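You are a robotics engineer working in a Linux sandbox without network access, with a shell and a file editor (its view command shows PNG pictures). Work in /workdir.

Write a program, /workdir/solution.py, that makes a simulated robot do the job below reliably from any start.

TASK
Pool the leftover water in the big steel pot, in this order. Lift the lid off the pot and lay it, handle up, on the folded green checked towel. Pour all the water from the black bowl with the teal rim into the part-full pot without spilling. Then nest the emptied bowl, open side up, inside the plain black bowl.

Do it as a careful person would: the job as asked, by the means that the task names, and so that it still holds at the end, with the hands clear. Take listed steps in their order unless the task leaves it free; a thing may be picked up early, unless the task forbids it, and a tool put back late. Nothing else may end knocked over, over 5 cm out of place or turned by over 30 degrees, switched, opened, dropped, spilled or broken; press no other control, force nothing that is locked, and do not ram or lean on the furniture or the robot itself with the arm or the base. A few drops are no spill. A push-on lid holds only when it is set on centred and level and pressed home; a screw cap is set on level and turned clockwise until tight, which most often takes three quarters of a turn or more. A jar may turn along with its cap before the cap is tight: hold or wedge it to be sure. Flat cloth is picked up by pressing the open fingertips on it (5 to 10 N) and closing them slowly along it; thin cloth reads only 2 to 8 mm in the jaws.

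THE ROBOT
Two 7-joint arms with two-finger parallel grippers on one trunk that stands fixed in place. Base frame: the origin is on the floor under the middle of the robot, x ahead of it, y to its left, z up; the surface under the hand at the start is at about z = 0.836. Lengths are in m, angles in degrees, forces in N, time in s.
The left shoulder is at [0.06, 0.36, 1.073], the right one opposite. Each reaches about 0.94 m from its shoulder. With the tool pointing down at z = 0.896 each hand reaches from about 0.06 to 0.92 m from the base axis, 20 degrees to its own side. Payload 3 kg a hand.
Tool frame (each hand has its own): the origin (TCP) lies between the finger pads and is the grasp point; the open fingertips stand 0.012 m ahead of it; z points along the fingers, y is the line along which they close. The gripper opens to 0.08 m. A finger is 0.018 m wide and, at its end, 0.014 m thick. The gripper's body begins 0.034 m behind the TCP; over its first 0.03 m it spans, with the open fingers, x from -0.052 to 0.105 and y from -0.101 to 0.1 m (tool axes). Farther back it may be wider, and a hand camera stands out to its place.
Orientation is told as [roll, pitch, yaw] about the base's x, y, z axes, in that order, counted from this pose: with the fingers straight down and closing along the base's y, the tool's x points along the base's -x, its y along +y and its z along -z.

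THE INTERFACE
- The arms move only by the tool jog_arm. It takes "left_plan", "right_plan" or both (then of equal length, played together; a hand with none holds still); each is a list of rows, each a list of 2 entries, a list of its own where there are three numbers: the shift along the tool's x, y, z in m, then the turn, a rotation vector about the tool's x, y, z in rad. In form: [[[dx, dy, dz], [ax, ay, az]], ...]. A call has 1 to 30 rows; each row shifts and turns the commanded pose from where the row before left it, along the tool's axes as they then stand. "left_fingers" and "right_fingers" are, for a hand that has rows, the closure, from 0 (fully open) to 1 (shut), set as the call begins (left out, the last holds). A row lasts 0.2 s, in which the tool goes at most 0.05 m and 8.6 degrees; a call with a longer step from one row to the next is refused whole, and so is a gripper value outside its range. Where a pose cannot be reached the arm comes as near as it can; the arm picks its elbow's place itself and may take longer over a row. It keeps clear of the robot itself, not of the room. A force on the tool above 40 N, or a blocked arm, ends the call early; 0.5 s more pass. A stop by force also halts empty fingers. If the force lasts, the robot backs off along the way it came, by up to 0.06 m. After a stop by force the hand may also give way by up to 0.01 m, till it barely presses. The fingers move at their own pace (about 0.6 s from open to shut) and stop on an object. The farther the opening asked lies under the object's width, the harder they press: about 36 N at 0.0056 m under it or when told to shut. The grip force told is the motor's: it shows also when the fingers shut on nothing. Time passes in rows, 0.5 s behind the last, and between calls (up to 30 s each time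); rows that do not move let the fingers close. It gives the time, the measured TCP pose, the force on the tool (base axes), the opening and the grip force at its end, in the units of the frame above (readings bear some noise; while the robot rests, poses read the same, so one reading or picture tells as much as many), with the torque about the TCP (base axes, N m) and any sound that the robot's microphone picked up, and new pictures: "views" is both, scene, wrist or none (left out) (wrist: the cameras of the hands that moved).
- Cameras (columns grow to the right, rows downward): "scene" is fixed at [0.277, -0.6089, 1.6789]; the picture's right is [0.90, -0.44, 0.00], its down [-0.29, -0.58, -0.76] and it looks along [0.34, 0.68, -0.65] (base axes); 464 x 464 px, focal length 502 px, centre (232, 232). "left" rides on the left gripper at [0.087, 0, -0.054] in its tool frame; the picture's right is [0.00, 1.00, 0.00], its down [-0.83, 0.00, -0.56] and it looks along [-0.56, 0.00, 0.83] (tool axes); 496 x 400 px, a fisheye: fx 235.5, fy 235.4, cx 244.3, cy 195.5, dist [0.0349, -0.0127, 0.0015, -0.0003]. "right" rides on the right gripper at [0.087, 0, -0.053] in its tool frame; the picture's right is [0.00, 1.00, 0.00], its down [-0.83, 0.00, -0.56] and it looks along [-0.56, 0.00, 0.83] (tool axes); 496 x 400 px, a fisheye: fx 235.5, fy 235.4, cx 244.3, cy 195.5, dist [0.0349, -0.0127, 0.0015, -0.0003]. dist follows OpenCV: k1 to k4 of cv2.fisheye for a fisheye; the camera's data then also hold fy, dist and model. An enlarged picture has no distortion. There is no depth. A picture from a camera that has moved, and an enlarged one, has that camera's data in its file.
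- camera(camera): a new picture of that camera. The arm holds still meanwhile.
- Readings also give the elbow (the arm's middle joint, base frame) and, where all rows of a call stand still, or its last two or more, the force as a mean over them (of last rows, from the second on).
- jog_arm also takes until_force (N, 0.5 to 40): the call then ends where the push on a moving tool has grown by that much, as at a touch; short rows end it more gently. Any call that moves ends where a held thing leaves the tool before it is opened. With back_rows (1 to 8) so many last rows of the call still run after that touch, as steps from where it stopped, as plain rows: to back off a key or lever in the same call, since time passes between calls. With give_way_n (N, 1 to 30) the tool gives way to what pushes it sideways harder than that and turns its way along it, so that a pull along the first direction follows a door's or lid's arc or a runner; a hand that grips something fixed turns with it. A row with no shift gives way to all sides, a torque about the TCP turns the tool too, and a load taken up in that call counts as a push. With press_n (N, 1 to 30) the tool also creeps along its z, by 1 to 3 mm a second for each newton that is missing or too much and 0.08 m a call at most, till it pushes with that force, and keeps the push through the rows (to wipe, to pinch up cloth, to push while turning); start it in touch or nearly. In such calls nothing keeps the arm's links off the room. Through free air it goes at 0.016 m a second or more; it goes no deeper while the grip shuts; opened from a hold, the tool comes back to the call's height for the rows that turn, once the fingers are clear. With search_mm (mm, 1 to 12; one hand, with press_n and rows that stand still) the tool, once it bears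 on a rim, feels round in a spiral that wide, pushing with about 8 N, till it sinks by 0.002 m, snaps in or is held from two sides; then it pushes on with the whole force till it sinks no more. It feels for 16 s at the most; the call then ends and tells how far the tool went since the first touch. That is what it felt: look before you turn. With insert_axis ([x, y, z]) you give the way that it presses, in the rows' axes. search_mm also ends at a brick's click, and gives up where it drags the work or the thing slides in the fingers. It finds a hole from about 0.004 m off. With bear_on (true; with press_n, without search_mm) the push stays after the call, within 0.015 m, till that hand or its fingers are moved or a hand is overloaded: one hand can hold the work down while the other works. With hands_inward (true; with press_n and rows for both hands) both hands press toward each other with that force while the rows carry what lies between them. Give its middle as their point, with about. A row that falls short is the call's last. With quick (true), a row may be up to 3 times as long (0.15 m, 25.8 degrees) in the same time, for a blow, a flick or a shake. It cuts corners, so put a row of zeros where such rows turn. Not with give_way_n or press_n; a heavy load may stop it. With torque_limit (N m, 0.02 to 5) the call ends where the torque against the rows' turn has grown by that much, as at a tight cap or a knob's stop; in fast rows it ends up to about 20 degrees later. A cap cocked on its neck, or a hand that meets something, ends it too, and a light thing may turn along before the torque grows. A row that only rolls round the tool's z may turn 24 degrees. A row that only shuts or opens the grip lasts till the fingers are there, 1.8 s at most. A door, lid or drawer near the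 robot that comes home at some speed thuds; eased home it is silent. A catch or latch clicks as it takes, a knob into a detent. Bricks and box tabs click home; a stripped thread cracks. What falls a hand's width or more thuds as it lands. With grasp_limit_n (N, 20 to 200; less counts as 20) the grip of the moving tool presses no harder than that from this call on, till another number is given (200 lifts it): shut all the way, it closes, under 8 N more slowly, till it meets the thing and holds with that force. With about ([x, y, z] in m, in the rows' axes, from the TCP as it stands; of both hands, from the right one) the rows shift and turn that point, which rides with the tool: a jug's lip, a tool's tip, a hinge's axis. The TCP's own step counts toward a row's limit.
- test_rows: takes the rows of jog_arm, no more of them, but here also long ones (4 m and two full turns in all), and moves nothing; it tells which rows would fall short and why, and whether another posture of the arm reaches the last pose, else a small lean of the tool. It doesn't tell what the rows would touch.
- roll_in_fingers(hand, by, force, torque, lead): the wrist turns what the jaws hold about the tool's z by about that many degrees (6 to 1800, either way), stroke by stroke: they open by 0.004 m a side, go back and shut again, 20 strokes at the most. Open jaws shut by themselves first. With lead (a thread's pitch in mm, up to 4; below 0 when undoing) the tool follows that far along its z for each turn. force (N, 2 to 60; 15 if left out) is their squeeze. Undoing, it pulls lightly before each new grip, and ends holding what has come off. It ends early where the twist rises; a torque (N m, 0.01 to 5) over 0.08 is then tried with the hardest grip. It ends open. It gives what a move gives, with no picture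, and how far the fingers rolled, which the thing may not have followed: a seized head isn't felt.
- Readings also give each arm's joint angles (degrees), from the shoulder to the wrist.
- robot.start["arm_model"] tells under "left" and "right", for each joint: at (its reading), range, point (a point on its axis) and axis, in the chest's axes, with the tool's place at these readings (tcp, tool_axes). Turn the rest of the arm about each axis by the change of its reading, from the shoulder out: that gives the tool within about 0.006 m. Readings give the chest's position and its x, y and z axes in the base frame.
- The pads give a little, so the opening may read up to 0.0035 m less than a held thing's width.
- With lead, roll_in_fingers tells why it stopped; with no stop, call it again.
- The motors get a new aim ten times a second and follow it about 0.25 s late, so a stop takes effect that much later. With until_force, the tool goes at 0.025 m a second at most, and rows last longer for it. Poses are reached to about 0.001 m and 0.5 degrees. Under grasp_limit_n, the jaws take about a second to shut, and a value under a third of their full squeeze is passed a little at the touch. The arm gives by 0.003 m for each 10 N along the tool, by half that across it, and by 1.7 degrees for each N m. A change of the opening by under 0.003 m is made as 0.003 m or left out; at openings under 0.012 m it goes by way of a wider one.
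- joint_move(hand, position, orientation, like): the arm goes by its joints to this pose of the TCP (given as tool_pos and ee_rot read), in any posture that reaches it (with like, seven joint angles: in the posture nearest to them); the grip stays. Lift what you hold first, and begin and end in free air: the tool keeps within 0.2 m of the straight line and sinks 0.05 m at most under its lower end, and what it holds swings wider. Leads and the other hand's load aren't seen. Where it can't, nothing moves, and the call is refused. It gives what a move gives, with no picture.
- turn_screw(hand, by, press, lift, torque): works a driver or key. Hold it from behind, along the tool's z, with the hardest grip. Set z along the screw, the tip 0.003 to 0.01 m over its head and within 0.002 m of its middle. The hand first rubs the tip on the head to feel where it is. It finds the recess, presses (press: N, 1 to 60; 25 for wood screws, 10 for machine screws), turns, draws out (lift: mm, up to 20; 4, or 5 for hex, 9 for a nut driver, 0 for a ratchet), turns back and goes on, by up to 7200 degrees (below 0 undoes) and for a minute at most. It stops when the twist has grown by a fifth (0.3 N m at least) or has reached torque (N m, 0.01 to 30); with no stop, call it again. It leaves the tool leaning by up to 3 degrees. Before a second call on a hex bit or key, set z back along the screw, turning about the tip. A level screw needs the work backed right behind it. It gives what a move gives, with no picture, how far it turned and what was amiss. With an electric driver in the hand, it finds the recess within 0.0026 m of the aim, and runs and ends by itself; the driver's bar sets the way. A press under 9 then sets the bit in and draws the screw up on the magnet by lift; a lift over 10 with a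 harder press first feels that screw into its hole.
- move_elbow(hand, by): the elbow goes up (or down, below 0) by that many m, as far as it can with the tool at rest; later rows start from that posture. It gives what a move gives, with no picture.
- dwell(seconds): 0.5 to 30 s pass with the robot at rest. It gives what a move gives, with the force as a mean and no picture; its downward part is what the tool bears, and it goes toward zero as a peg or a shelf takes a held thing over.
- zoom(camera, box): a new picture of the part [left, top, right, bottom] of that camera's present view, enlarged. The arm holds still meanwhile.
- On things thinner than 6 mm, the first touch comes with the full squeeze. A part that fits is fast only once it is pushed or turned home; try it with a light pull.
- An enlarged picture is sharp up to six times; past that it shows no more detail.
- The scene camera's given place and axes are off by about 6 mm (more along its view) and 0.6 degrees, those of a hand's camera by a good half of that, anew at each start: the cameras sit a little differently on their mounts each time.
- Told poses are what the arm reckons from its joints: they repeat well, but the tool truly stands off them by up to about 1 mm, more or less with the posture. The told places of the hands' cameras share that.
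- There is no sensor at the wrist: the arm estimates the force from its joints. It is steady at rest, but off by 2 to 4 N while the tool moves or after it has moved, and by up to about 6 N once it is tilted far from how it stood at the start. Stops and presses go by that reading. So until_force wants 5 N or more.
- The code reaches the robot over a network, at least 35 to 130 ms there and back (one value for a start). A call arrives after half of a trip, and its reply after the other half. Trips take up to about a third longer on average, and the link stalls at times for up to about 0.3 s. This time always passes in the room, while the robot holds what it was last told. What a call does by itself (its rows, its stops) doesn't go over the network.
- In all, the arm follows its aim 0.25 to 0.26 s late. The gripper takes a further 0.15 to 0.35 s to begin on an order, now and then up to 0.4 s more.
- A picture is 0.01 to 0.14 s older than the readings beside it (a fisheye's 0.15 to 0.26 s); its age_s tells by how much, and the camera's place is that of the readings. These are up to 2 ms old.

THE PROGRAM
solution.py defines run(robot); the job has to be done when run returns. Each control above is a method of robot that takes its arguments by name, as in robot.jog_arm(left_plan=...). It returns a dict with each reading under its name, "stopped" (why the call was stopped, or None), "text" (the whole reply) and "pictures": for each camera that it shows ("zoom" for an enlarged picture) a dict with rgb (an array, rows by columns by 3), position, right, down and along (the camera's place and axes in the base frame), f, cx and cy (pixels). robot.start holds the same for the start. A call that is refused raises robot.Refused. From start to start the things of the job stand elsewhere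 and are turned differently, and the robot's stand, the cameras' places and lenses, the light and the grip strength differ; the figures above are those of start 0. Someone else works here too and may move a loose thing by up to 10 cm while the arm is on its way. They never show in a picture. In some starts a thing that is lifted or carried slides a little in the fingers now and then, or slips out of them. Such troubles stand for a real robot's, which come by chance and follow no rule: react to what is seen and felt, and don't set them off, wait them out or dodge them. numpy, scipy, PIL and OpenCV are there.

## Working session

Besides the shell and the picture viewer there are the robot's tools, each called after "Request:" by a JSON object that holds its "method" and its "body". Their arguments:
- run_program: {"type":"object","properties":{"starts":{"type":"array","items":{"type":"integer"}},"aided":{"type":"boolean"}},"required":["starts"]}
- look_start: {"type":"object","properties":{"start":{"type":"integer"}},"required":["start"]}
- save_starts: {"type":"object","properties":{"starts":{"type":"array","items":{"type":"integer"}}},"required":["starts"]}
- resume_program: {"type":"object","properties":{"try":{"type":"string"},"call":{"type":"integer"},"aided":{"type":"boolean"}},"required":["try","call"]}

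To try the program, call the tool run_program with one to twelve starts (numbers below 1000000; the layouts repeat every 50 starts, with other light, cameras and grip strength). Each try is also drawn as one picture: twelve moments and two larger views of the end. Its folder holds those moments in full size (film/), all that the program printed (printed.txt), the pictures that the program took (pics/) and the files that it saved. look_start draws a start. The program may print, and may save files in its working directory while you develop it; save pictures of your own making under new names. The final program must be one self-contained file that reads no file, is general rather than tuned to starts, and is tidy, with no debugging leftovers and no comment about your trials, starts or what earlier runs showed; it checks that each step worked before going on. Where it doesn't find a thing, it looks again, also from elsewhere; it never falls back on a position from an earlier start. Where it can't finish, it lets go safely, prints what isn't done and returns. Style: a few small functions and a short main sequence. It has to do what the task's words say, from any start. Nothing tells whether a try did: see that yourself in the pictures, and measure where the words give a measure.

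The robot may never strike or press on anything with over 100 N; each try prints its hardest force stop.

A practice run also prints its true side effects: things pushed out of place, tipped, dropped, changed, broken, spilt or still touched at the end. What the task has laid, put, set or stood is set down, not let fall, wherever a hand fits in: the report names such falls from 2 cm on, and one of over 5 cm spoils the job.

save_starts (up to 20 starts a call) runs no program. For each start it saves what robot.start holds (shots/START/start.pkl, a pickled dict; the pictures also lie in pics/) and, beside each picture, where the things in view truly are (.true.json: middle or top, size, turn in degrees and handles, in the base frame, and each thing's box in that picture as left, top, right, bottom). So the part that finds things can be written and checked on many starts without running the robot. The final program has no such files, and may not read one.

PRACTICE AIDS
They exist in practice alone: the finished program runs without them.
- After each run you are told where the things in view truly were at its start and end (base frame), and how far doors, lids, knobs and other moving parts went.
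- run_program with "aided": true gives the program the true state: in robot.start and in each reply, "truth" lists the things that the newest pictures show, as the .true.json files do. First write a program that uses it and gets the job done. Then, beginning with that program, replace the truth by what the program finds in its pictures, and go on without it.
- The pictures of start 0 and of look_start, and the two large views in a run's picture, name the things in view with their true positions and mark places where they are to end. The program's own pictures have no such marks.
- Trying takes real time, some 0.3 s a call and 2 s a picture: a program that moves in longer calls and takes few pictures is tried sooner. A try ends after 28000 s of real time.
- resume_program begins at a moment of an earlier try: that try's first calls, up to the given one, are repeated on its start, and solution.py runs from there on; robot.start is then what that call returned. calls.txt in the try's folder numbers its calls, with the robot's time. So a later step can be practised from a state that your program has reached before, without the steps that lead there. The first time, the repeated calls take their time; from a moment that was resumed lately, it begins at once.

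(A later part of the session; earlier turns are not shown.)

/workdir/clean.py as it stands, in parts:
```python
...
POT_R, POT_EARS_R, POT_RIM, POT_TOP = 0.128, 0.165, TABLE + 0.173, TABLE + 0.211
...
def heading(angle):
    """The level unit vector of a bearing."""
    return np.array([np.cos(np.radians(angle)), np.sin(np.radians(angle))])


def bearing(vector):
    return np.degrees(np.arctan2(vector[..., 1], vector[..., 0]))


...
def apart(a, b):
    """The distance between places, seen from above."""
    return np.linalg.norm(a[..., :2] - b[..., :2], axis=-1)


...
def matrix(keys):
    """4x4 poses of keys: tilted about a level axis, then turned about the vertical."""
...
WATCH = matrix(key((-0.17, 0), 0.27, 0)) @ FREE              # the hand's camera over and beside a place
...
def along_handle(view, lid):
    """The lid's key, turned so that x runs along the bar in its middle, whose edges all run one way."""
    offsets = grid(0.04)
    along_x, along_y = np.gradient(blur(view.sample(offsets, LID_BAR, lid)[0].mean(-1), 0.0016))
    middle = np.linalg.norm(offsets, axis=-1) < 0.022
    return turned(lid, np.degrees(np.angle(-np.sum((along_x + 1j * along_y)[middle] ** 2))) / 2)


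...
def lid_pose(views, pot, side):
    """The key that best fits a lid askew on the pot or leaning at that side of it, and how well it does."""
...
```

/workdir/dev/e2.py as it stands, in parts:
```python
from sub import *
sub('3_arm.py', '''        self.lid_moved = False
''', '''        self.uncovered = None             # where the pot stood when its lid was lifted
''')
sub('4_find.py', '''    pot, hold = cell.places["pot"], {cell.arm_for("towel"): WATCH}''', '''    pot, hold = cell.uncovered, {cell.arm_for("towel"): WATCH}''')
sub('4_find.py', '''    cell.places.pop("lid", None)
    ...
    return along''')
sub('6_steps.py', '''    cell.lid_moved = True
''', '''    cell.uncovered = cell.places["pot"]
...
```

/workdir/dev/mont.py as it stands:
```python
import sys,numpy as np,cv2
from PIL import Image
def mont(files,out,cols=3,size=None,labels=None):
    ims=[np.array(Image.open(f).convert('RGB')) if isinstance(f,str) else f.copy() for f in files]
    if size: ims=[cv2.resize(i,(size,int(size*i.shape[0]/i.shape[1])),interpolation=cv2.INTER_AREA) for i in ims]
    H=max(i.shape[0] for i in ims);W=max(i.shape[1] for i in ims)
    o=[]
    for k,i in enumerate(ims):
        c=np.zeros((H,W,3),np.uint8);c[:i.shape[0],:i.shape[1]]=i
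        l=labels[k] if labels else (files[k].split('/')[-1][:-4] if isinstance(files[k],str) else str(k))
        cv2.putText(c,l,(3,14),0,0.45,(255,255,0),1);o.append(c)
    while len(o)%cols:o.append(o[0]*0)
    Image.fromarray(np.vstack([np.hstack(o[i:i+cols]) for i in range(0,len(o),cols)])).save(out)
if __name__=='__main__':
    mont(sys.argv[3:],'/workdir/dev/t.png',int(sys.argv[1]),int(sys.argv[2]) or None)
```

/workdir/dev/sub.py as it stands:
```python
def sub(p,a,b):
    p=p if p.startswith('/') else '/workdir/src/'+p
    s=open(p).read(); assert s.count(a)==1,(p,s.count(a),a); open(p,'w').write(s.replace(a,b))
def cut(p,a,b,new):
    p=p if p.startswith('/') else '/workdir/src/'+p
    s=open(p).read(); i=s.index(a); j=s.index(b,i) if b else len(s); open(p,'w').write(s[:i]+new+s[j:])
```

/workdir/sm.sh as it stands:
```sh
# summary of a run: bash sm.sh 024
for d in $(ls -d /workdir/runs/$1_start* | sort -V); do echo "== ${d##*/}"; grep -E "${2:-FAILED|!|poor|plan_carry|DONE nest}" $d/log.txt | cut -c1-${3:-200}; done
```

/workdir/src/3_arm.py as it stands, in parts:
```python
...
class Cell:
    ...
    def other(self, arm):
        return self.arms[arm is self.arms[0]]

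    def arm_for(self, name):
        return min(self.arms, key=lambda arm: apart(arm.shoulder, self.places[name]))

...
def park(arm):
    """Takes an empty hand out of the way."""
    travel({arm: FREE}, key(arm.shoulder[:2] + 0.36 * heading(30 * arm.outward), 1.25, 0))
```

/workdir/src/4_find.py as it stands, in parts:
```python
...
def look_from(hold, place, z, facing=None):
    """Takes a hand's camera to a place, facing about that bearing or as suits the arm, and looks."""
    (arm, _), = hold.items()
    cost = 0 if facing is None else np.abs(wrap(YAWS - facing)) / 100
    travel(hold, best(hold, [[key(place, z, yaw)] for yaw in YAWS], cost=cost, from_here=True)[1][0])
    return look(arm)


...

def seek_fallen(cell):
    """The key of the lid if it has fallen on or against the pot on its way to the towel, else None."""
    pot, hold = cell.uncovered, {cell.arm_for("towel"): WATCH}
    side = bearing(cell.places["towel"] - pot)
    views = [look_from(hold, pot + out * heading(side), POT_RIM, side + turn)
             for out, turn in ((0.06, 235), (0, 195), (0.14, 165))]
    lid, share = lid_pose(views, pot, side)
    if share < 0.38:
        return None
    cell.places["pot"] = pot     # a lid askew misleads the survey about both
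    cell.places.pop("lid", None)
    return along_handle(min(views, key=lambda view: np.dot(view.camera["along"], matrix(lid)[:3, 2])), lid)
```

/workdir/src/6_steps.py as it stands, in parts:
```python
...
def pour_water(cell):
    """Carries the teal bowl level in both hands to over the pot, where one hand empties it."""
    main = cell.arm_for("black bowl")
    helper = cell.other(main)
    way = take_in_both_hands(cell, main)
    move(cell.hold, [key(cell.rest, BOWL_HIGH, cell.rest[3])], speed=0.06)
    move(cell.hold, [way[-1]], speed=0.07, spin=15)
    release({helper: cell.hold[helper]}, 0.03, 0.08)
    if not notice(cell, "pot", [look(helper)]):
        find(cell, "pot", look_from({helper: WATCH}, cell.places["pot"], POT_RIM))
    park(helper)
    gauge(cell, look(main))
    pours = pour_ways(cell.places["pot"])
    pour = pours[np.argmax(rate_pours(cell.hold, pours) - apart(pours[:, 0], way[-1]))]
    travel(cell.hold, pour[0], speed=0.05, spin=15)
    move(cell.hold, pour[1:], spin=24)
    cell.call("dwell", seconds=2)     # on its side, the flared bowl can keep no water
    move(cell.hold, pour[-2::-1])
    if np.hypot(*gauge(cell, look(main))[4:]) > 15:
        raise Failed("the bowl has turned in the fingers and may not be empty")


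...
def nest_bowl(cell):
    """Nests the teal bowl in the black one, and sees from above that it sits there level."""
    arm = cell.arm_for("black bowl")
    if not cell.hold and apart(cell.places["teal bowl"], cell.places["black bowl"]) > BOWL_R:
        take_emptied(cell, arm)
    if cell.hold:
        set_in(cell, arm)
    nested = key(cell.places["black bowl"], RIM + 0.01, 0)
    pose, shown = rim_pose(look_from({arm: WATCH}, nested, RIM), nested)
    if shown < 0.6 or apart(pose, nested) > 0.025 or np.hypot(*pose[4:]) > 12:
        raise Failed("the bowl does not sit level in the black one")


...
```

Request:
{"method": "run_program", "body": {"starts": [24,25,26,27,28,29,30,31,32,33,34,40], "aided": true}}

```text
start 24: the program ran to its end; ended at 169 s after 55 calls; force stops 0; side effects: none; picture: runs/042_start24/film.png
truly, at the start (base frame, m): pot lid middle [0.562, -0.168, 1.026], turned -130.0 degrees; folded tea towel middle [0.658, 0.234, 0.844], turned -1.0 degrees; plastic bowl middle [0.31, -0.102, 0.869], turned 89.0 degrees; stock pot middle [0.562, -0.168, 0.942], turned -82.0 degrees; black bowl top [0.291, 0.24, 0.84], turned -149.0 degrees
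truly, at the end (base frame, m): pot lid middle [0.633, 0.245, 0.87], turned -131.0 degrees; folded tea towel middle [0.658, 0.234, 0.844], turned -1.0 degrees; plastic bowl middle [0.31, -0.102, 0.869], turned 89.0 degrees; stock pot middle [0.562, -0.168, 0.942], turned -82.0 degrees; black bowl top [0.291, 0.24, 0.84], turned -149.0 degrees
DROP 0.150 tilt 72
Setback: dropped

start 25: the program ran to its end; ended at 162 s after 54 calls; force stops 0; side effects: none; picture: runs/042_start25/film.png
truly, at the start (base frame, m): pot lid middle [0.562, -0.318, 1.026], turned -130.0 degrees; folded tea towel middle [0.699, 0.171, 0.844], turned -79.0 degrees; plastic bowl middle [0.32, -0.12, 0.869], turned -90.0 degrees; stock pot middle [0.562, -0.318, 0.942], turned -82.0 degrees; black bowl top [0.293, 0.154, 0.84], turned 7.0 degrees
truly, at the end (base frame, m): pot lid middle [0.658, 0.172, 0.87], turned -60.0 degrees; plastic bowl middle [0.32, -0.12, 0.869], turned -90.0 degrees; stock pot middle [0.562, -0.318, 0.942], turned -82.0 degrees; black bowl top [0.293, 0.154, 0.84], turned 7.0 degrees; rag bag middle [0.62, 0.62, 0.962], turned -70.0 degrees; black tub middle [0.62, 0.62, 0.915], turned -90.0 degrees
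DROP 0.239 tilt 3
Setback: dropped

start 26: the program ran to its end; ended at 152 s after 53 calls; force stops 0; side effects: none; picture: runs/042_start26/film.png
truly, at the start (base frame, m): pot lid middle [0.562, -0.118, 1.026], turned -130.0 degrees; folded tea towel middle [0.461, 0.315, 0.844], turned 123.0 degrees; plastic bowl middle [0.32, 0.08, 0.869], turned -90.0 degrees; stock pot middle [0.562, -0.118, 0.942], turned -82.0 degrees; black bowl top [0.321, 0.531, 0.84], turned 175.0 degrees
truly, at the end (base frame, m): pot lid middle [0.46, 0.312, 0.87], turned -75.0 degrees; plastic bowl middle [0.32, 0.08, 0.869], turned -90.0 degrees; stock pot middle [0.562, -0.118, 0.942], turned -82.0 degrees; black bowl top [0.321, 0.531, 0.84], turned 175.0 degrees; plastic bowl middle [0.321, 0.531, 0.869], turned 175.0 degrees
DROP 0.103 tilt 18
Setback: dropped

start 27: the program ran to its end; ended at 165 s after 54 calls; force stops 0; side effects: none; picture: runs/042_start27/film.png
truly, at the start (base frame, m): pot lid middle [0.612, -0.068, 1.026], turned -130.0 degrees; folded tea towel middle [0.727, 0.306, 0.844], turned -52.0 degrees; plastic bowl middle [0.418, 0.272, 0.869], turned -111.0 degrees; stock pot middle [0.612, -0.068, 0.942], turned -82.0 degrees; black bowl top [0.518, 0.567, 0.84], turned 115.0 degrees
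truly, at the end (base frame, m): pot lid middle [0.716, 0.311, 0.87], turned -90.0 degrees; plastic bowl middle [0.418, 0.272, 0.869], turned -111.0 degrees; stock pot middle [0.612, -0.068, 0.942], turned -82.0 degrees; black bowl top [0.518, 0.567, 0.84], turned 115.0 degrees; plastic bowl middle [0.518, 0.567, 0.869], turned 115.0 degrees
DROP 0.204 tilt 68
Setback: dropped

start 28: the program ran to its end; ended at 210 s after 59 calls; force stops 0; side effects: none; picture: runs/042_start28/film.png
truly, at the start (base frame, m): pot lid middle [0.612, -0.118, 1.026], turned -130.0 degrees; folded tea towel middle [0.72, 0.289, 0.844], turned -9.0 degrees; plastic bowl middle [0.332, 0.016, 0.869], turned -86.0 degrees; stock pot middle [0.612, -0.118, 0.942], turned -82.0 degrees; black bowl top [0.486, 0.373, 0.84], turned 131.0 degrees; plastic bowl middle [0.486, 0.373, 0.869], turned 131.0 degrees
truly, at the end (base frame, m): pot lid middle [0.71, 0.294, 0.87], turned -90.0 degrees; plastic bowl middle [0.332, 0.016, 0.869], turned -86.0 degrees; stock pot middle [0.612, -0.118, 0.942], turned -82.0 degrees; black bowl top [0.486, 0.373, 0.84], turned 131.0 degrees; plastic bowl middle [0.486, 0.373, 0.869], turned 131.0 degrees
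DROP 0.053 tilt 17
Setback: dropped

start 29: the program ran to its end; ended at 165 s after 54 calls; force stops 0; side effects: pot lid was let fall 4 cm into its place; picture: runs/042_start29/film.png
truly, at the start (base frame, m): pot lid middle [0.562, -0.068, 1.026], turned -130.0 degrees; folded tea towel middle [0.559, 0.313, 0.844], turned -180.0 degrees; plastic bowl middle [0.285, 0.056, 0.869], turned -11.0 degrees; stock pot middle [0.562, -0.068, 0.942], turned -82.0 degrees; black bowl top [0.322, 0.594, 0.84], turned 131.0 degrees
truly, at the end (base frame, m): pot lid middle [0.57, 0.304, 0.87], turned -108.0 degrees; plastic bowl middle [0.285, 0.056, 0.869], turned -11.0 degrees; stock pot middle [0.562, -0.068, 0.942], turned -82.0 degrees; black bowl top [0.322, 0.594, 0.84], turned 131.0 degrees; plastic bowl middle [0.322, 0.594, 0.869], turned 131.0 degrees
DROP 0.197 tilt 69
Setback: dropped

start 30: the program ran to its end; ended at 169 s after 54 calls; force stops 0; side effects: none; picture: runs/042_start30/film.png
truly, at the start (base frame, m): pot lid middle [0.612, -0.118, 1.026], turned -130.0 degrees; folded tea towel middle [0.67, 0.209, 0.844], turned 59.0 degrees; plastic bowl middle [0.38, 0.188, 0.869], turned -170.0 degrees; stock pot middle [0.612, -0.118, 0.942], turned -82.0 degrees; black bowl top [0.543, 0.448, 0.84], turned 109.0 degrees
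truly, at the end (base frame, m): pot lid middle [0.66, 0.206, 0.87], turned -105.0 degrees; plastic bowl middle [0.38, 0.188, 0.869], turned -170.0 degrees; stock pot middle [0.612, -0.118, 0.942], turned -82.0 degrees; black bowl top [0.543, 0.448, 0.84], turned 109.0 degrees; plastic bowl middle [0.543, 0.448, 0.869], turned 109.0 degrees
DROP 0.235 tilt 0
Setback: dropped

start 31: the program ran to its end; ended at 153 s after 53 calls; force stops 0; side effects: none; picture: runs/042_start31/film.png
truly, at the start (base frame, m): pot lid middle [0.562, -0.118, 1.026], turned -130.0 degrees; folded tea towel middle [0.59, 0.19, 0.844], turned 91.0 degrees; plastic bowl middle [0.289, 0.102, 0.869], turned -23.0 degrees; stock pot middle [0.562, -0.118, 0.942], turned -82.0 degrees; black bowl top [0.424, 0.471, 0.84], turned -36.0 degrees; plastic bowl middle [0.424, 0.471, 0.869], turned -36.0 degrees
truly, at the end (base frame, m): pot lid middle [0.584, 0.193, 0.87], turned -105.0 degrees; plastic bowl middle [0.289, 0.102, 0.869], turned -23.0 degrees; stock pot middle [0.562, -0.118, 0.942], turned -82.0 degrees; black bowl top [0.424, 0.471, 0.84], turned -36.0 degrees; plastic bowl middle [0.424, 0.471, 0.869], turned -36.0 degrees
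DROP 0.148 tilt 15
Setback: dropped

start 32: the program ran to its end; ended at 166 s after 54 calls; force stops 0; side effects: pot lid was let fall 3 cm into its place; picture: runs/042_start32/film.png
truly, at the start (base frame, m): pot lid middle [0.562, -0.118, 1.026], turned -130.0 degrees; folded tea towel middle [0.682, 0.438, 0.844], turned -94.0 degrees; plastic bowl middle [0.439, 0.282, 0.869], turned 119.0 degrees; stock pot middle [0.562, -0.118, 0.942], turned -82.0 degrees; black bowl top [0.427, 0.492, 0.84], turned -90.0 degrees
truly, at the end (base frame, m): pot lid middle [0.646, 0.436, 0.87], turned -135.0 degrees; folded tea towel middle [0.682, 0.437, 0.844], turned -94.0 degrees; plastic bowl middle [0.439, 0.282, 0.869], turned 119.0 degrees; stock pot middle [0.562, -0.118, 0.942], turned -82.0 degrees; black bowl top [0.427, 0.492, 0.84], turned -90.0 degrees; plastic bowl middle [0.427, 0.492, 0.869], turned -90.0 degrees
DROP 0.186 tilt 78
Setback: dropped

start 33: the program ran to its end; ended at 164 s after 54 calls; force stops 0; side effects: none; picture: runs/042_start33/film.png
truly, at the start (base frame, m): pot lid middle [0.612, -0.168, 1.026], turned -130.0 degrees; folded tea towel middle [0.642, 0.419, 0.844], turned -111.0 degrees; plastic bowl middle [0.337, -0.16, 0.869], turned 163.0 degrees; stock pot middle [0.612, -0.168, 0.942], turned -82.0 degrees; black bowl top [0.401, 0.32, 0.84], turned -112.0 degrees
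truly, at the end (base frame, m): pot lid middle [0.642, 0.422, 0.87], turned -75.0 degrees; plastic bowl middle [0.337, -0.16, 0.869], turned 163.0 degrees; stock pot middle [0.612, -0.168, 0.942], turned -82.0 degrees; black bowl top [0.401, 0.32, 0.84], turned -112.0 degrees; plastic bowl middle [0.401, 0.32, 0.869], turned -112.0 degrees
DROP 0.172 tilt 77
Setback: dropped

start 34: the program ran to its end; ended at 159 s after 54 calls; force stops 0; side effects: none; picture: runs/042_start34/film.png
truly, at the start (base frame, m): pot lid middle [0.562, -0.068, 1.026], turned -130.0 degrees; folded tea towel middle [0.632, 0.238, 0.844], turned -128.0 degrees; plastic bowl middle [0.307, 0.16, 0.869], turned -85.0 degrees; stock pot middle [0.562, -0.068, 0.942], turned -82.0 degrees; black bowl top [0.399, 0.536, 0.84], turned -139.0 degrees
truly, at the end (base frame, m): pot lid middle [0.638, 0.236, 0.87], turned -105.0 degrees; plastic bowl middle [0.307, 0.16, 0.869], turned -85.0 degrees; stock pot middle [0.562, -0.068, 0.942], turned -82.0 degrees; black bowl top [0.399, 0.536, 0.84], turned -139.0 degrees; plastic bowl middle [0.399, 0.536, 0.869], turned -139.0 degrees
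DROP 0.196 tilt 0
Setback: dropped

start 40: the program ran to its end; ended at 241 s after 79 calls; force stops 0; side effects: none; picture: runs/042_start40/film.png
truly, at the start (base frame, m): pot lid middle [0.562, -0.118, 1.026], turned -130.0 degrees; folded tea towel middle [0.632, 0.224, 0.844], turned -174.0 degrees; plastic bowl middle [0.345, 0.2, 0.869], turned -174.0 degrees; stock pot middle [0.562, -0.118, 0.942], turned -82.0 degrees; black bowl top [0.414, 0.483, 0.84], turned -99.0 degrees; plastic bowl middle [0.414, 0.483, 0.869], turned -99.0 degrees
truly, at the end (base frame, m): pot lid middle [0.632, 0.229, 0.87], turned -106.0 degrees; plastic bowl middle [0.345, 0.2, 0.869], turned -174.0 degrees; stock pot middle [0.562, -0.118, 0.942], turned -82.0 degrees; black bowl top [0.414, 0.483, 0.84], turned -99.0 degrees; plastic bowl middle [0.414, 0.483, 0.869], turned -99.0 degrees
Setback: what was held has left the fingers
DROP 0.037 tilt 14
Setback: dropped
```

```bash
cd /workdir && bash sm.sh 042 'FAILED|!|poor|lid_pose|DROP|plan_lid|lower' 190 | grep -v "^FAILED in lay_lid dropped"; cat runs/042_start29/log.txt | tail -12; cat runs/042_start29/calls.txt | tail -14 | cut -c1-200
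```

```text
== 042_start24
plan_lid ['left'] [ 0. -0.] [   0.555   -0.169    1.009 -131.594    0.       0.   ] [ 0.654  0.23   0.853 15.     0.     0.   ] 23.7s
DROP 0.150 [0.633, 0.005, 0.963] tilt 72 yaw -57.0 pot [0.562, -0.168, 0.942]
lid_pose 0.54 [  0.62   -0.003   0.948   0.    -45.975  55.132] tilt 72 72 err [ -1.   2. -10.] 17.7s
plan_lid ['left'] [ 15. -30.] [  0.62   -0.003   0.948 -70.083 -67.496 -24.445] [   0.65     0.24     0.853 -135.       0.       0.   ] 21.9s
  poor travel -0.01 [   0.617    0.154    1.198 -102.821  -18.282   26.573] [  0.512   0.136   1.2   -85.361 -44.529  -0.636] [  0.641   0.015   1.201 -70.083 -67.496 -24.445]
lower 47 l p[0.65  0.239 0.88 ] F[2.8, -0.5, -2.5] w0.0068 q[-14, 30, 19, 109, 28, 55, -150]
== 042_start25
plan_lid ['right'] [  0. -15.] [ 0.557 -0.323  1.009 48.13   0.     0.   ] [ 0.658  0.16   0.853 45.     0.     0.   ] 20.7s
DROP 0.239 [0.627, -0.037, 0.859] tilt 3 yaw -105.0 pot [0.562, -0.318, 0.942]
  poor travel -0.08 [  0.577  -0.27    1.009 -45.938   0.047   0.   ] [  0.569  -0.299   1.009 -53.438   0.022   0.   ] [  0.562  -0.324   1.009 -60.      0.      0.   ]
lid_pose 0.83 [ 0.624 -0.038  0.841  0.     2.504 -1.198] tilt 3 3 err [-3. -1. -2.] 19.6s
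plan_lid ['left'] [ 0. -0.] [   0.624   -0.038    0.841 -106.323    0.446    2.74 ] [  0.658   0.17    0.853 -60.      0.      0.   ] 11.0s
lower 47 l p[0.659 0.171 0.879] F[-0.7, 2.0, 0.9] w0.0061 q[4, 28, 14, 110, -10, 42, -36]
== 042_start26
plan_lid ['left'] [ 0. -0.] [   0.554   -0.113    1.009 -130.255    0.       0.   ] [  0.458   0.312   0.853 -15.      0.      0.   ] 22.6s
DROP 0.103 [0.538, -0.027, 1.044] tilt 18 yaw -104.0 pot [0.562, -0.118, 0.942]
lid_pose 0.77 [ 0.536 -0.021  1.03   0.    16.802  4.888] tilt 17 18 err [-0.  2.  1.] 17.0s
plan_lid ['left'] [ 0. -0.] [   0.536   -0.021    1.03  -103.405   -8.651   15.211] [  0.46    0.314   0.853 -75.      0.      0.   ] 21.3s
lower 46 l p[0.46  0.314 0.88 ] F[-0.7, 1.3, -3.1] w0.0065 q[2, -3, 5, 156, 0, 26, -68]
== 042_start27
plan_lid ['left'] [ 0. -0.] [   0.603   -0.068    1.009 -132.48     0.       0.   ] [0.716 0.31  0.853 0.    0.    0.   ] 15.9s
DROP 0.204 [0.654, 0.141, 0.962] tilt 68 yaw -24.0 pot [0.612, -0.068, 0.942]
lid_pose 0.61 [  0.649   0.127   0.96    0.    -64.78   20.784] tilt 68 68 err [-0.  0.  4.] 18.7s
plan_lid ['left'] [ 0. -0.] [  0.649   0.127   0.96  -35.206 -64.913 -20.365] [  0.716   0.31    0.853 -90.      0.      0.   ] 22.2s
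lower 47 l p[0.716 0.309 0.882] F[2.3, 1.4, -2.3] w0.0067 q[-10, 33, 16, 102, -12, 46, -78]
== 042_start28
plan_lid ['left'] [ 0. -0.] [   0.604   -0.116    1.009 -131.487    0.       0.   ] [ 0.71   0.294  0.853 15.     0.     0.   ] 7.6s
DROP 0.053 [0.621, -0.072, 1.036] tilt 17 yaw -107.0 pot [0.612, -0.118, 0.942]
lid_pose 0.60 [ 0.622 -0.065  1.019  0.    15.437 -3.602] tilt 16 17 err [-0.  3. -2.] 2.9s
plan_lid ['left'] [  0. -15.] [   0.622   -0.065    1.019 -109.706   -1.814   15.747] [  0.71    0.296   0.853 -90.      0.      0.   ] 3.1s
lower 52 l p[0.71  0.296 0.878] F[1.4, -0.7, -3.6] w0.0066 q[-39, 43, 47, 104, -21, 46, -76]
== 042_start29
plan_lid ['left'] [ 0. -0.] [   0.568   -0.068    1.009 -130.384    0.       0.   ] [  0.568   0.302   0.853 -15.      0.      0.   ] 17.3s
DROP 0.197 [0.563, 0.143, 0.963] tilt 69 yaw -19.0 pot [0.562, -0.068, 0.942]
lid_pose 0.60 [  0.565   0.124   0.956   0.    -70.053  -1.079] tilt 70 69 err [ 2. -4. -2.] 10.5s
plan_lid ['left'] [ 0. -0.] [  0.565   0.124   0.956 -45.311 -48.498 -50.561] [   0.558    0.304    0.853 -105.       0.       0.   ] 12.6s
lower 47 l p[0.559 0.304 0.875] F[0.0, -0.7, 2.1] w0.0023 q[1, 12, 5, 137, -3, 32, -96]
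== 042_start30
plan_lid ['left'] [ 0. -0.] [   0.609   -0.114    1.009 -130.97     0.       0.   ] [ 0.66   0.212  0.853 15.     0.     0.   ] 18.3s
DROP 0.235 [0.658, 0.186, 0.87] tilt 0 yaw -8.0 pot [0.612, -0.118, 0.942]
lid_pose 0.68 [ 0.656  0.194  0.855  0.    -0.489 -3.927] tilt 4 0 err [-4.  9.  1.] 10.2s
plan_lid ['left'] [ 0. -0.] [  0.656   0.194   0.855 -11.249   0.287  -3.947] [   0.66     0.212    0.853 -105.       0.       0.   ] 7.9s
lower 47 l p[0.661 0.211 0.882] F[-0.6, 0.5, 0.3] w0.0062 q[4, 27, 10, 112, -6, 42, -87]
== 042_start31
plan_lid ['left'] [ 0. -0.] [   0.556   -0.117    1.009 -130.429    0.       0.   ] [0.592 0.19  0.853 0.    0.    0.   ] 13.8s
DROP 0.148 [0.584, 0.025, 1.057] tilt 15 yaw -66.0 pot [0.562, -0.118, 0.942]
lid_pose 0.66 [ 0.584  0.027  1.038  0.    15.279  3.522] tilt 16 15 err [ 1. -3. -4.] 10.3s
plan_lid ['left'] [ 0. -0.] [  0.584   0.027   1.038 -65.477   3.138  15.362] [   0.584    0.19     0.853 -105.       0.       0.   ] 13.3s
lower 46 l p[0.584 0.19  0.874] F[0.3, 0.3, -0.7] w0.0037 q[6, 18, 11, 127, -6, 35, -83]
== 042_start32
plan_lid ['left'] [ 0. -0.] [   0.554   -0.113    1.009 -131.09     0.       0.   ] [  0.658   0.442   0.853 -15.      0.      0.   ] 15.8s
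DROP 0.186 [0.603, 0.074, 0.966] tilt 78 yaw -47.0 pot [0.562, -0.118, 0.942]
lid_pose 0.49 [  0.584   0.063   0.957   0.    -61.777  47.899] tilt 78 78 err [-8.  2. -5.] 5.1s
plan_lid ['left'] [ 15. -15.] [  0.584   0.063   0.957 -75.963 -61.453 -48.314] [   0.658    0.436    0.853 -135.       0.       0.   ] 12.7s
lower 47 l p[0.658 0.436 0.904] F[-1.7, 0.2, -1.5] w0.0023 q[-35, 26, 25, 112, 12, 49, -155]
== 042_start33
plan_lid ['left'] [15. -0.] [   0.607   -0.17     1.009 -131.989    0.       0.   ] [ 0.642  0.42   0.853 30.     0.     0.   ] 16.8s
DROP 0.172 [0.657, 0.026, 0.965] tilt 77 yaw -38.0 pot [0.612, -0.168, 0.942]
lid_pose 0.68 [  0.655   0.008   0.958   0.    -74.188  20.86 ] tilt 77 77 err [ 2. -3. -3.] 9.0s
plan_lid ['left'] [ 0. -0.] [  0.655   0.008   0.958 -73.131 -41.491 -64.942] [  0.642   0.424   0.853 -75.      0.      0.   ] 10.3s
lower 47 l p[0.642 0.425 0.88 ] F[-0.1, -1.3, -4.5] w0.0062 q[-12, 22, 5, 120, -4, 38, -79]
== 042_start34
plan_lid ['left'] [ 0. -0.] [   0.554   -0.069    1.009 -130.865    0.       0.   ] [  0.638   0.236   0.853 -15.      0.      0.   ] 8.1s
DROP 0.196 [0.675, 0.201, 0.87] tilt 0 yaw -39.0 pot [0.562, -0.068, 0.942]
lid_pose 0.75 [ 0.676  0.202  0.86   0.    -0.704 -1.831] tilt 2 0 err [0. 1. 6.] 10.6s
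plan_lid ['left'] [ 0. -0.] [  0.676   0.202   0.86  -39.263   0.614  -1.864] [   0.638    0.236    0.853 -105.       0.       0.   ] 12.1s
lower 47 l p[0.638 0.237 0.887] F[2.2, -0.2, -2.4] w0.0065 q[4, 22, 8, 118, -5, 40, -90]
== 042_start40
plan_lid ['left'] [ 0. -0.] [   0.556   -0.117    1.009 -132.447    0.       0.   ] [ 0.626  0.216  0.853 15.     0.     0.   ] 16.0s
   ! 15 jog_arm stopped in row 9 (left hand): the held thing left the tool; the commanded pose is now the measured one []
FAILED in lay_lid what was held has left the fingers
lid_pose 0.33 [ 0.71   0.113  0.937  0.     1.721 49.058] tilt 49 0 err [173. 229. -83.] 3.2s
plan_lid ['left'] [ 0. -0.] [   0.551   -0.125    1.009 -127.974    0.       0.   ] [   0.626    0.224    0.853 -105.       0.       0.   ] 8.9s
DROP 0.037 [0.565, -0.082, 1.034] tilt 14 yaw -133.0 pot [0.562, -0.118, 0.942]
lid_pose 0.59 [ 0.561 -0.08   1.012  0.    13.288 -0.278] tilt 13 14 err [-3. -1. -6.] 2.6s
plan_lid ['left'] [ 0. -0.] [   0.561   -0.08     1.012 -130.022   -8.332   10.354] [   0.628    0.226    0.853 -105.       0.       0.   ] 2.8s
lower 72 l p[0.628 0.226 0.874] F[-1.6, 0.2, -2.1] w0.0032 q[-26, 29, 41, 119, -28, 42, -73]
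  see 30 teal bowl True [0.47 0.24 0.9  0.82] [0.289 0.055] err [ 4. -1.] 
  see 30 towel True [0.91 0.   0.92 0.94] [0.558 0.304] err [-1. -9.] 
  see 30 lid False [0.2  0.3  0.23 0.36] [ 0.581 -0.093] err [  18. -236.] handle 5/-19.0
survey 30 wall 0 0.252 119s
lid_pose 0.60 [  0.565   0.124   0.956   0.    -70.053  -1.079] tilt 70 69 err [ 2. -4. -2.] 10.5s
plan_lid ['left'] [ 0. -0.] [  0.565   0.124   0.956 -45.311 -48.498 -50.561] [   0.558    0.304    0.853 -105.       0.       0.   ] 12.6s
close_on 42 l p[0.565 0.148 0.965] F[-1.1, 0.9, -1.2] w0.0028 q[0, 14, 6, 130, 82, 69, -97]
lower 47 l p[0.559 0.304 0.875] F[0.0, -0.7, 2.1] w0.0023 q[1, 12, 5, 137, -3, 32, -96]
release 49 l p[0.559 0.304 0.934] F[0.5, -0.1, -4.4] w0.0403 q[0, 4, 6, 136, -1, 40, -98]
  see 51 lid True [0.69] [0.571 0.302] err [ 1. -2.] handle 74/-108.0
  see 51 towel False [0.] [0.434 0.254] err [-125.  -59.] 
DONE lay_lid 51 clock 155.9 123s lid [0.57, 0.304, 0.87] t0 towel [0.559, 0.313, 0.844] t0 teal [0.285, 0.056, 0.869] t0 black [0.322, 0.594, 0.869] t0
41 129.1 s jog_arm
42 130.2 s jog_arm
43 134.6 s jog_arm
44 139.0 s jog_arm
45 143.7 s jog_arm
46 146.8 s jog_arm
47 149.8 s jog_arm
48 151.4 s jog_arm
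49 154.0 s jog_arm
50 155.9 s jog_arm
51 156.0 s camera
52 162.4 s jog_arm
53 163.5 s jog_arm
54 165.1 s jog_arm
```

View /workdir/runs/042_start29/film.png

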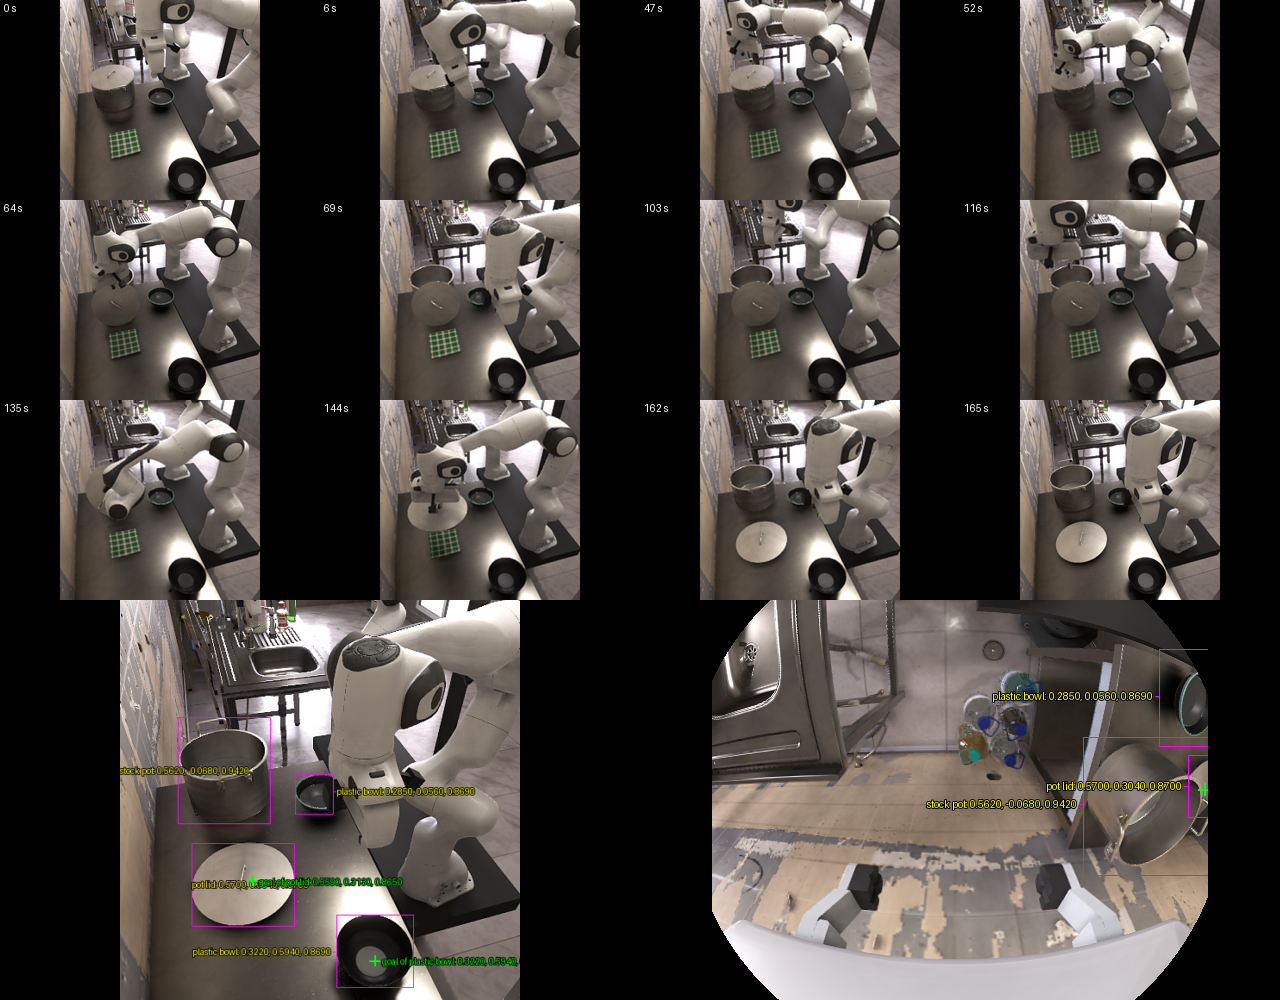

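```bash
cd /workdir/dev && cat > e3.py <<'EOF'
from sub import *
sub('3_arm.py', '''    def arm_for(self, name):
        return min(self.arms, key=lambda arm: apart(arm.shoulder, self.places[name]))''', '''    def arm_for(self, place):
        return min(self.arms, key=lambda arm: apart(arm.shoulder, place))''')
sub('6_steps.py', 'main = cell.arm_for("black bowl")', 'main = cell.arm_for(cell.places["black bowl"])')
sub('6_steps.py', 'arm = cell.arm_for("black bowl")', 'arm = cell.arm_for(cell.places["black bowl"])')
cut('4_find.py', 'def seek_fallen', None, '''def seek_fallen(cell):
    """The key of the lid if it has fallen on or against the pot on its way to the towel, else None."""
    pot, side = cell.uncovered, bearing(cell.places["towel"] - cell.uncovered)
    arm = cell.arm_for(pot + 0.24 * heading(side))
    park(cell.other(arm))
    views = [look_from({arm: WATCH}, pot + out * heading(side), POT_RIM, side + turn)
             for out, turn in ((0.06, 235), (0, 195), (0.14, 165))]
    lid, share = lid_pose(views, pot, side)
    if share < 0.43:
        return None
    cell.places["pot"] = pot     # a lid askew misleads the survey about both
    cell.places.pop("lid", None)
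    up = matrix(lid)[:3, 2]
    lid[:3] += 0.004 * up        # too deep a grip would leave the handle loose behind the pads
    return along_handle(min(views, key=lambda view: up @ view.camera["along"]), lid)
''')
EOF
python3 e3.py && cd .. && bash mk.sh dev && cat runs/037_start41/printed.txt | head -3 && ls runs/037_start41/pics | grep png | head -40 | tr '\n' ' '
```

```text
1121 solution.py
Setback: the bowl does not sit level in the black one
Setback: the bowl does not sit level in the black one
Setback: the bowl does not sit level in the black one
000_left.png 000_right.png 000_scene.png 001_left.png 002_right.png 006_left.png 008_left.png 014_left.png 030_left.png 035_left.png 038_left.png 059_right.png 063_left.png 069_left.png 072_left.png 074_left.png 081_left.png 089_left.png 093_left.png 094_right.png 097_left.png 099_left.png 102_left.png 105_left.png 108_left.png 111_left.png 114_left.png 115_right.png 118_left.png 120_left.png 123_left.png 125_left.png 128_left.png 131_left.png 134_left.png 135_right.png 138_left.png 140_left.png 143_left.png 146_left.png 
```

Request:
{"method": "run_program", "body": {"starts": [41,91,141], "aided": true}}

```text
start 41: the program ran to its end; ended at 194 s after 72 calls; force stops 0; side effects: none; picture: runs/043_start41/film.png
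truly, at the start (base frame, m): pot lid middle [0.562, -0.168, 1.026], turned -130.0 degrees; folded tea towel middle [0.625, 0.336, 0.844], turned 13.0 degrees; plastic bowl middle [0.297, -0.095, 0.869], turned -170.0 degrees; stock pot middle [0.562, -0.168, 0.942], turned -82.0 degrees; black bowl top [0.358, 0.28, 0.84], turned 100.0 degrees
truly, at the end (base frame, m): pot lid middle [0.633, 0.34, 0.87], turned 15.0 degrees; folded tea towel middle [0.625, 0.336, 0.844], turned 13.0 degrees; plastic bowl middle [0.355, 0.273, 0.877], turned 169.0 degrees; stock pot middle [0.562, -0.168, 0.942], turned -82.0 degrees; black bowl top [0.355, 0.273, 0.84], turned 102.0 degrees

start 91: the program ran to its end; ended at 194 s after 72 calls; force stops 0; side effects: none; picture: runs/043_start91/film.png
truly, at the start (base frame, m): pot lid middle [0.562, -0.168, 1.026], turned -130.0 degrees; folded tea towel middle [0.625, 0.336, 0.844], turned 13.0 degrees; plastic bowl middle [0.297, -0.095, 0.869], turned -170.0 degrees; stock pot middle [0.562, -0.168, 0.942], turned -82.0 degrees; black bowl top [0.358, 0.28, 0.84], turned 100.0 degrees
truly, at the end (base frame, m): pot lid middle [0.625, 0.337, 0.87], turned 15.0 degrees; plastic bowl middle [0.352, 0.273, 0.883], turned 153.0 degrees; stock pot middle [0.562, -0.168, 0.942], turned -82.0 degrees; black bowl top [0.349, 0.272, 0.84], turned 102.0 degrees

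start 141: the program ran to its end; ended at 193 s after 72 calls; force stops 0; side effects: none; picture: runs/043_start141/film.png
truly, at the start (base frame, m): pot lid middle [0.562, -0.168, 1.026], turned -130.0 degrees; folded tea towel middle [0.625, 0.336, 0.844], turned 13.0 degrees; plastic bowl middle [0.297, -0.095, 0.869], turned -170.0 degrees; stock pot middle [0.562, -0.168, 0.942], turned -82.0 degrees; black bowl top [0.358, 0.28, 0.84], turned 100.0 degrees
truly, at the end (base frame, m): pot lid middle [0.624, 0.342, 0.87], turned 30.0 degrees; folded tea towel middle [0.625, 0.336, 0.844], turned 14.0 degrees; plastic bowl middle [0.356, 0.274, 0.882], turned 155.0 degrees; stock pot middle [0.562, -0.168, 0.942], turned -82.0 degrees; black bowl top [0.353, 0.273, 0.84], turned 103.0 degrees
```

```bash
cd /workdir && for s in 41 91 141; do echo == $s; sed -n '/DONE pour/,$p' runs/043_start$s/log.txt | cut -c1-220; done; for r in runs/03[0-9]_start*; do [ -f $r/log.txt ] && grep -h "DONE nest" $r/log.txt | sed -E 's/.*teal \[[^]]*, ([0-9.]+)\] t([0-9]+).*/\2/' ; done | sort -n | uniq -c | tr '\n' ';'
```

```text
== 41
DONE pour_water 52 clock 156.1 186s lid [0.633, 0.34, 0.87] t0 towel [0.625, 0.336, 0.844] t0 teal [0.627, -0.11, 1.109] t1 black [0.358, 0.28, 0.869] t0
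plan_nest 45.0
  see 54 black bowl True [0.8] [0.354 0.277] err [-4. -3.] 
  rim [ 0.357  0.279  1.01  45.007  1.334  0.697] 0.74 off [ 3.  1. -2.  0.  1.  0.] teal [0.36, 0.278, 0.974] t2 black [0.358, 0.28, 0.869] t0
  see 56 black bowl True [0.42] [0.352 0.275] err [-6. -5.] 
lower 58 l p[0.41  0.324 0.916] F[0.5, 1.6, -0.2] w0.0028 q[1, -13, 3, 158, 11, 45, -50]
release 60 l p[0.412 0.326 0.925] F[0.3, 1.8, -0.7] w0.0118 q[1, -14, 3, 157, 11, 46, -50]
  rim [ 0.35   0.276  0.92  44.916 -0.643 -9.509] 0.85 off [-6. -3. -3.  0. -1. -1.] teal [0.357, 0.277, 0.883] t9 black [0.352, 0.272, 0.869] t0
  rim [0.356 0.278 0.913 0.    0.493 0.349] 1.00 off [2. 0. 2. 0. 0. 0.] teal [0.355, 0.273, 0.877] t0 black [0.355, 0.273, 0.869] t0
DONE nest_bowl 69 clock 185.5 46s lid [0.633, 0.34, 0.87] t0 towel [0.625, 0.336, 0.844] t0 teal [0.355, 0.273, 0.877] t0 black [0.355, 0.273, 0.869] t0
== 91
DONE pour_water 52 clock 155.1 225s lid [0.625, 0.337, 0.87] t0 towel [0.625, 0.336, 0.844] t0 teal [0.634, -0.128, 1.103] t4 black [0.358, 0.28, 0.869] t0
plan_nest 30.0
  see 54 black bowl True [0.77] [0.358 0.275] err [ 0. -5.] 
  rim [ 0.359  0.272  1.009 30.011  0.557  1.969] 0.62 off [ 0. -3. -3.  0.  0.  1.] teal [0.358, 0.275, 0.973] t1 black [0.358, 0.28, 0.869] t0
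  see 56 black bowl True [0.44] [0.358 0.273] err [-0. -7.] 
lower 58 l p[0.422 0.308 0.914] F[0.3, 0.9, 2.2] w0.0028 q[4, -11, 3, 156, 8, 43, -59]
release 60 l p[0.423 0.309 0.923] F[-1.4, 1.5, -1.4] w0.0118 q[4, -12, 3, 156, 8, 45, -59]
  rim [  0.357   0.279   0.926  30.124  -1.516 -10.538] 0.82 off [-3.  3. 10.  0. -2. -2.] teal [0.36, 0.278, 0.887] t12 black [0.352, 0.274, 0.869] t0
  rim [ 0.351  0.273  0.923  0.     1.695 -5.122] 1.00 off [-8. -3. 12.  0.  1. -6.] teal [0.352, 0.273, 0.883] t5 black [0.349, 0.272, 0.869] t0
DONE nest_bowl 69 clock 184.5 51s lid [0.625, 0.337, 0.87] t0 towel [0.625, 0.336, 0.844] t0 teal [0.352, 0.273, 0.883] t5 black [0.349, 0.272, 0.869] t0
== 141
DONE pour_water 52 clock 154.9 189s lid [0.624, 0.342, 0.87] t0 towel [0.625, 0.336, 0.844] t0 teal [0.623, -0.119, 1.101] t1 black [0.358, 0.28, 0.869] t0
plan_nest 30.0
  see 54 black bowl True [0.7] [0.358 0.279] err [ 0. -1.] 
  rim [ 0.358  0.278  1.01  29.996 -0.414  0.815] 0.69 off [ 0. -1. -1.  0. -1.  0.] teal [0.358, 0.275, 0.975] t1 black [0.358, 0.28, 0.869] t0
  see 56 black bowl True [0.36] [0.355 0.277] err [-3. -3.] 
lower 58 l p[0.42  0.31  0.915] F[1.0, 0.4, -2.0] w0.0027 q[11, -11, -5, 155, 5, 46, -57]
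release 60 l p[0.422 0.311 0.926] F[-0.1, -0.1, -1.9] w0.0119 q[11, -12, -5, 155, 5, 47, -57]
  rim [ 0.355  0.28   0.923 30.008 -0.598 -8.679] 0.90 off [-5. -1.  1.  0. -1. -1.] teal [0.358, 0.278, 0.886] t10 black [0.351, 0.274, 0.869] t0
  rim [ 0.357  0.275  0.92   0.     2.055 -2.948] 0.92 off [-2. -5.  9.  0.  2. -3.] teal [0.356, 0.274, 0.882] t4 black [0.353, 0.273, 0.869] t0
DONE nest_bowl 69 clock 183.6 47s lid [0.624, 0.342, 0.87] t0 towel [0.625, 0.336, 0.844] t0 teal [0.356, 0.274, 0.882] t4 black [0.353, 0.273, 0.869] t0
      8 0;      2 1;      1 2;      3 3;      1 4;      2 5;      1 6;
```

```bash
cd /workdir && python3 dev/mont.py 4 450 runs/037_start41/pics/0{74,81,89}_left.png runs/037_start41/pics/093_left.png $(ls runs/043_start91/pics/*_left.png | tail -3) $(ls runs/043_start91/film/* | tail -1)
```

```text
(no output)
```

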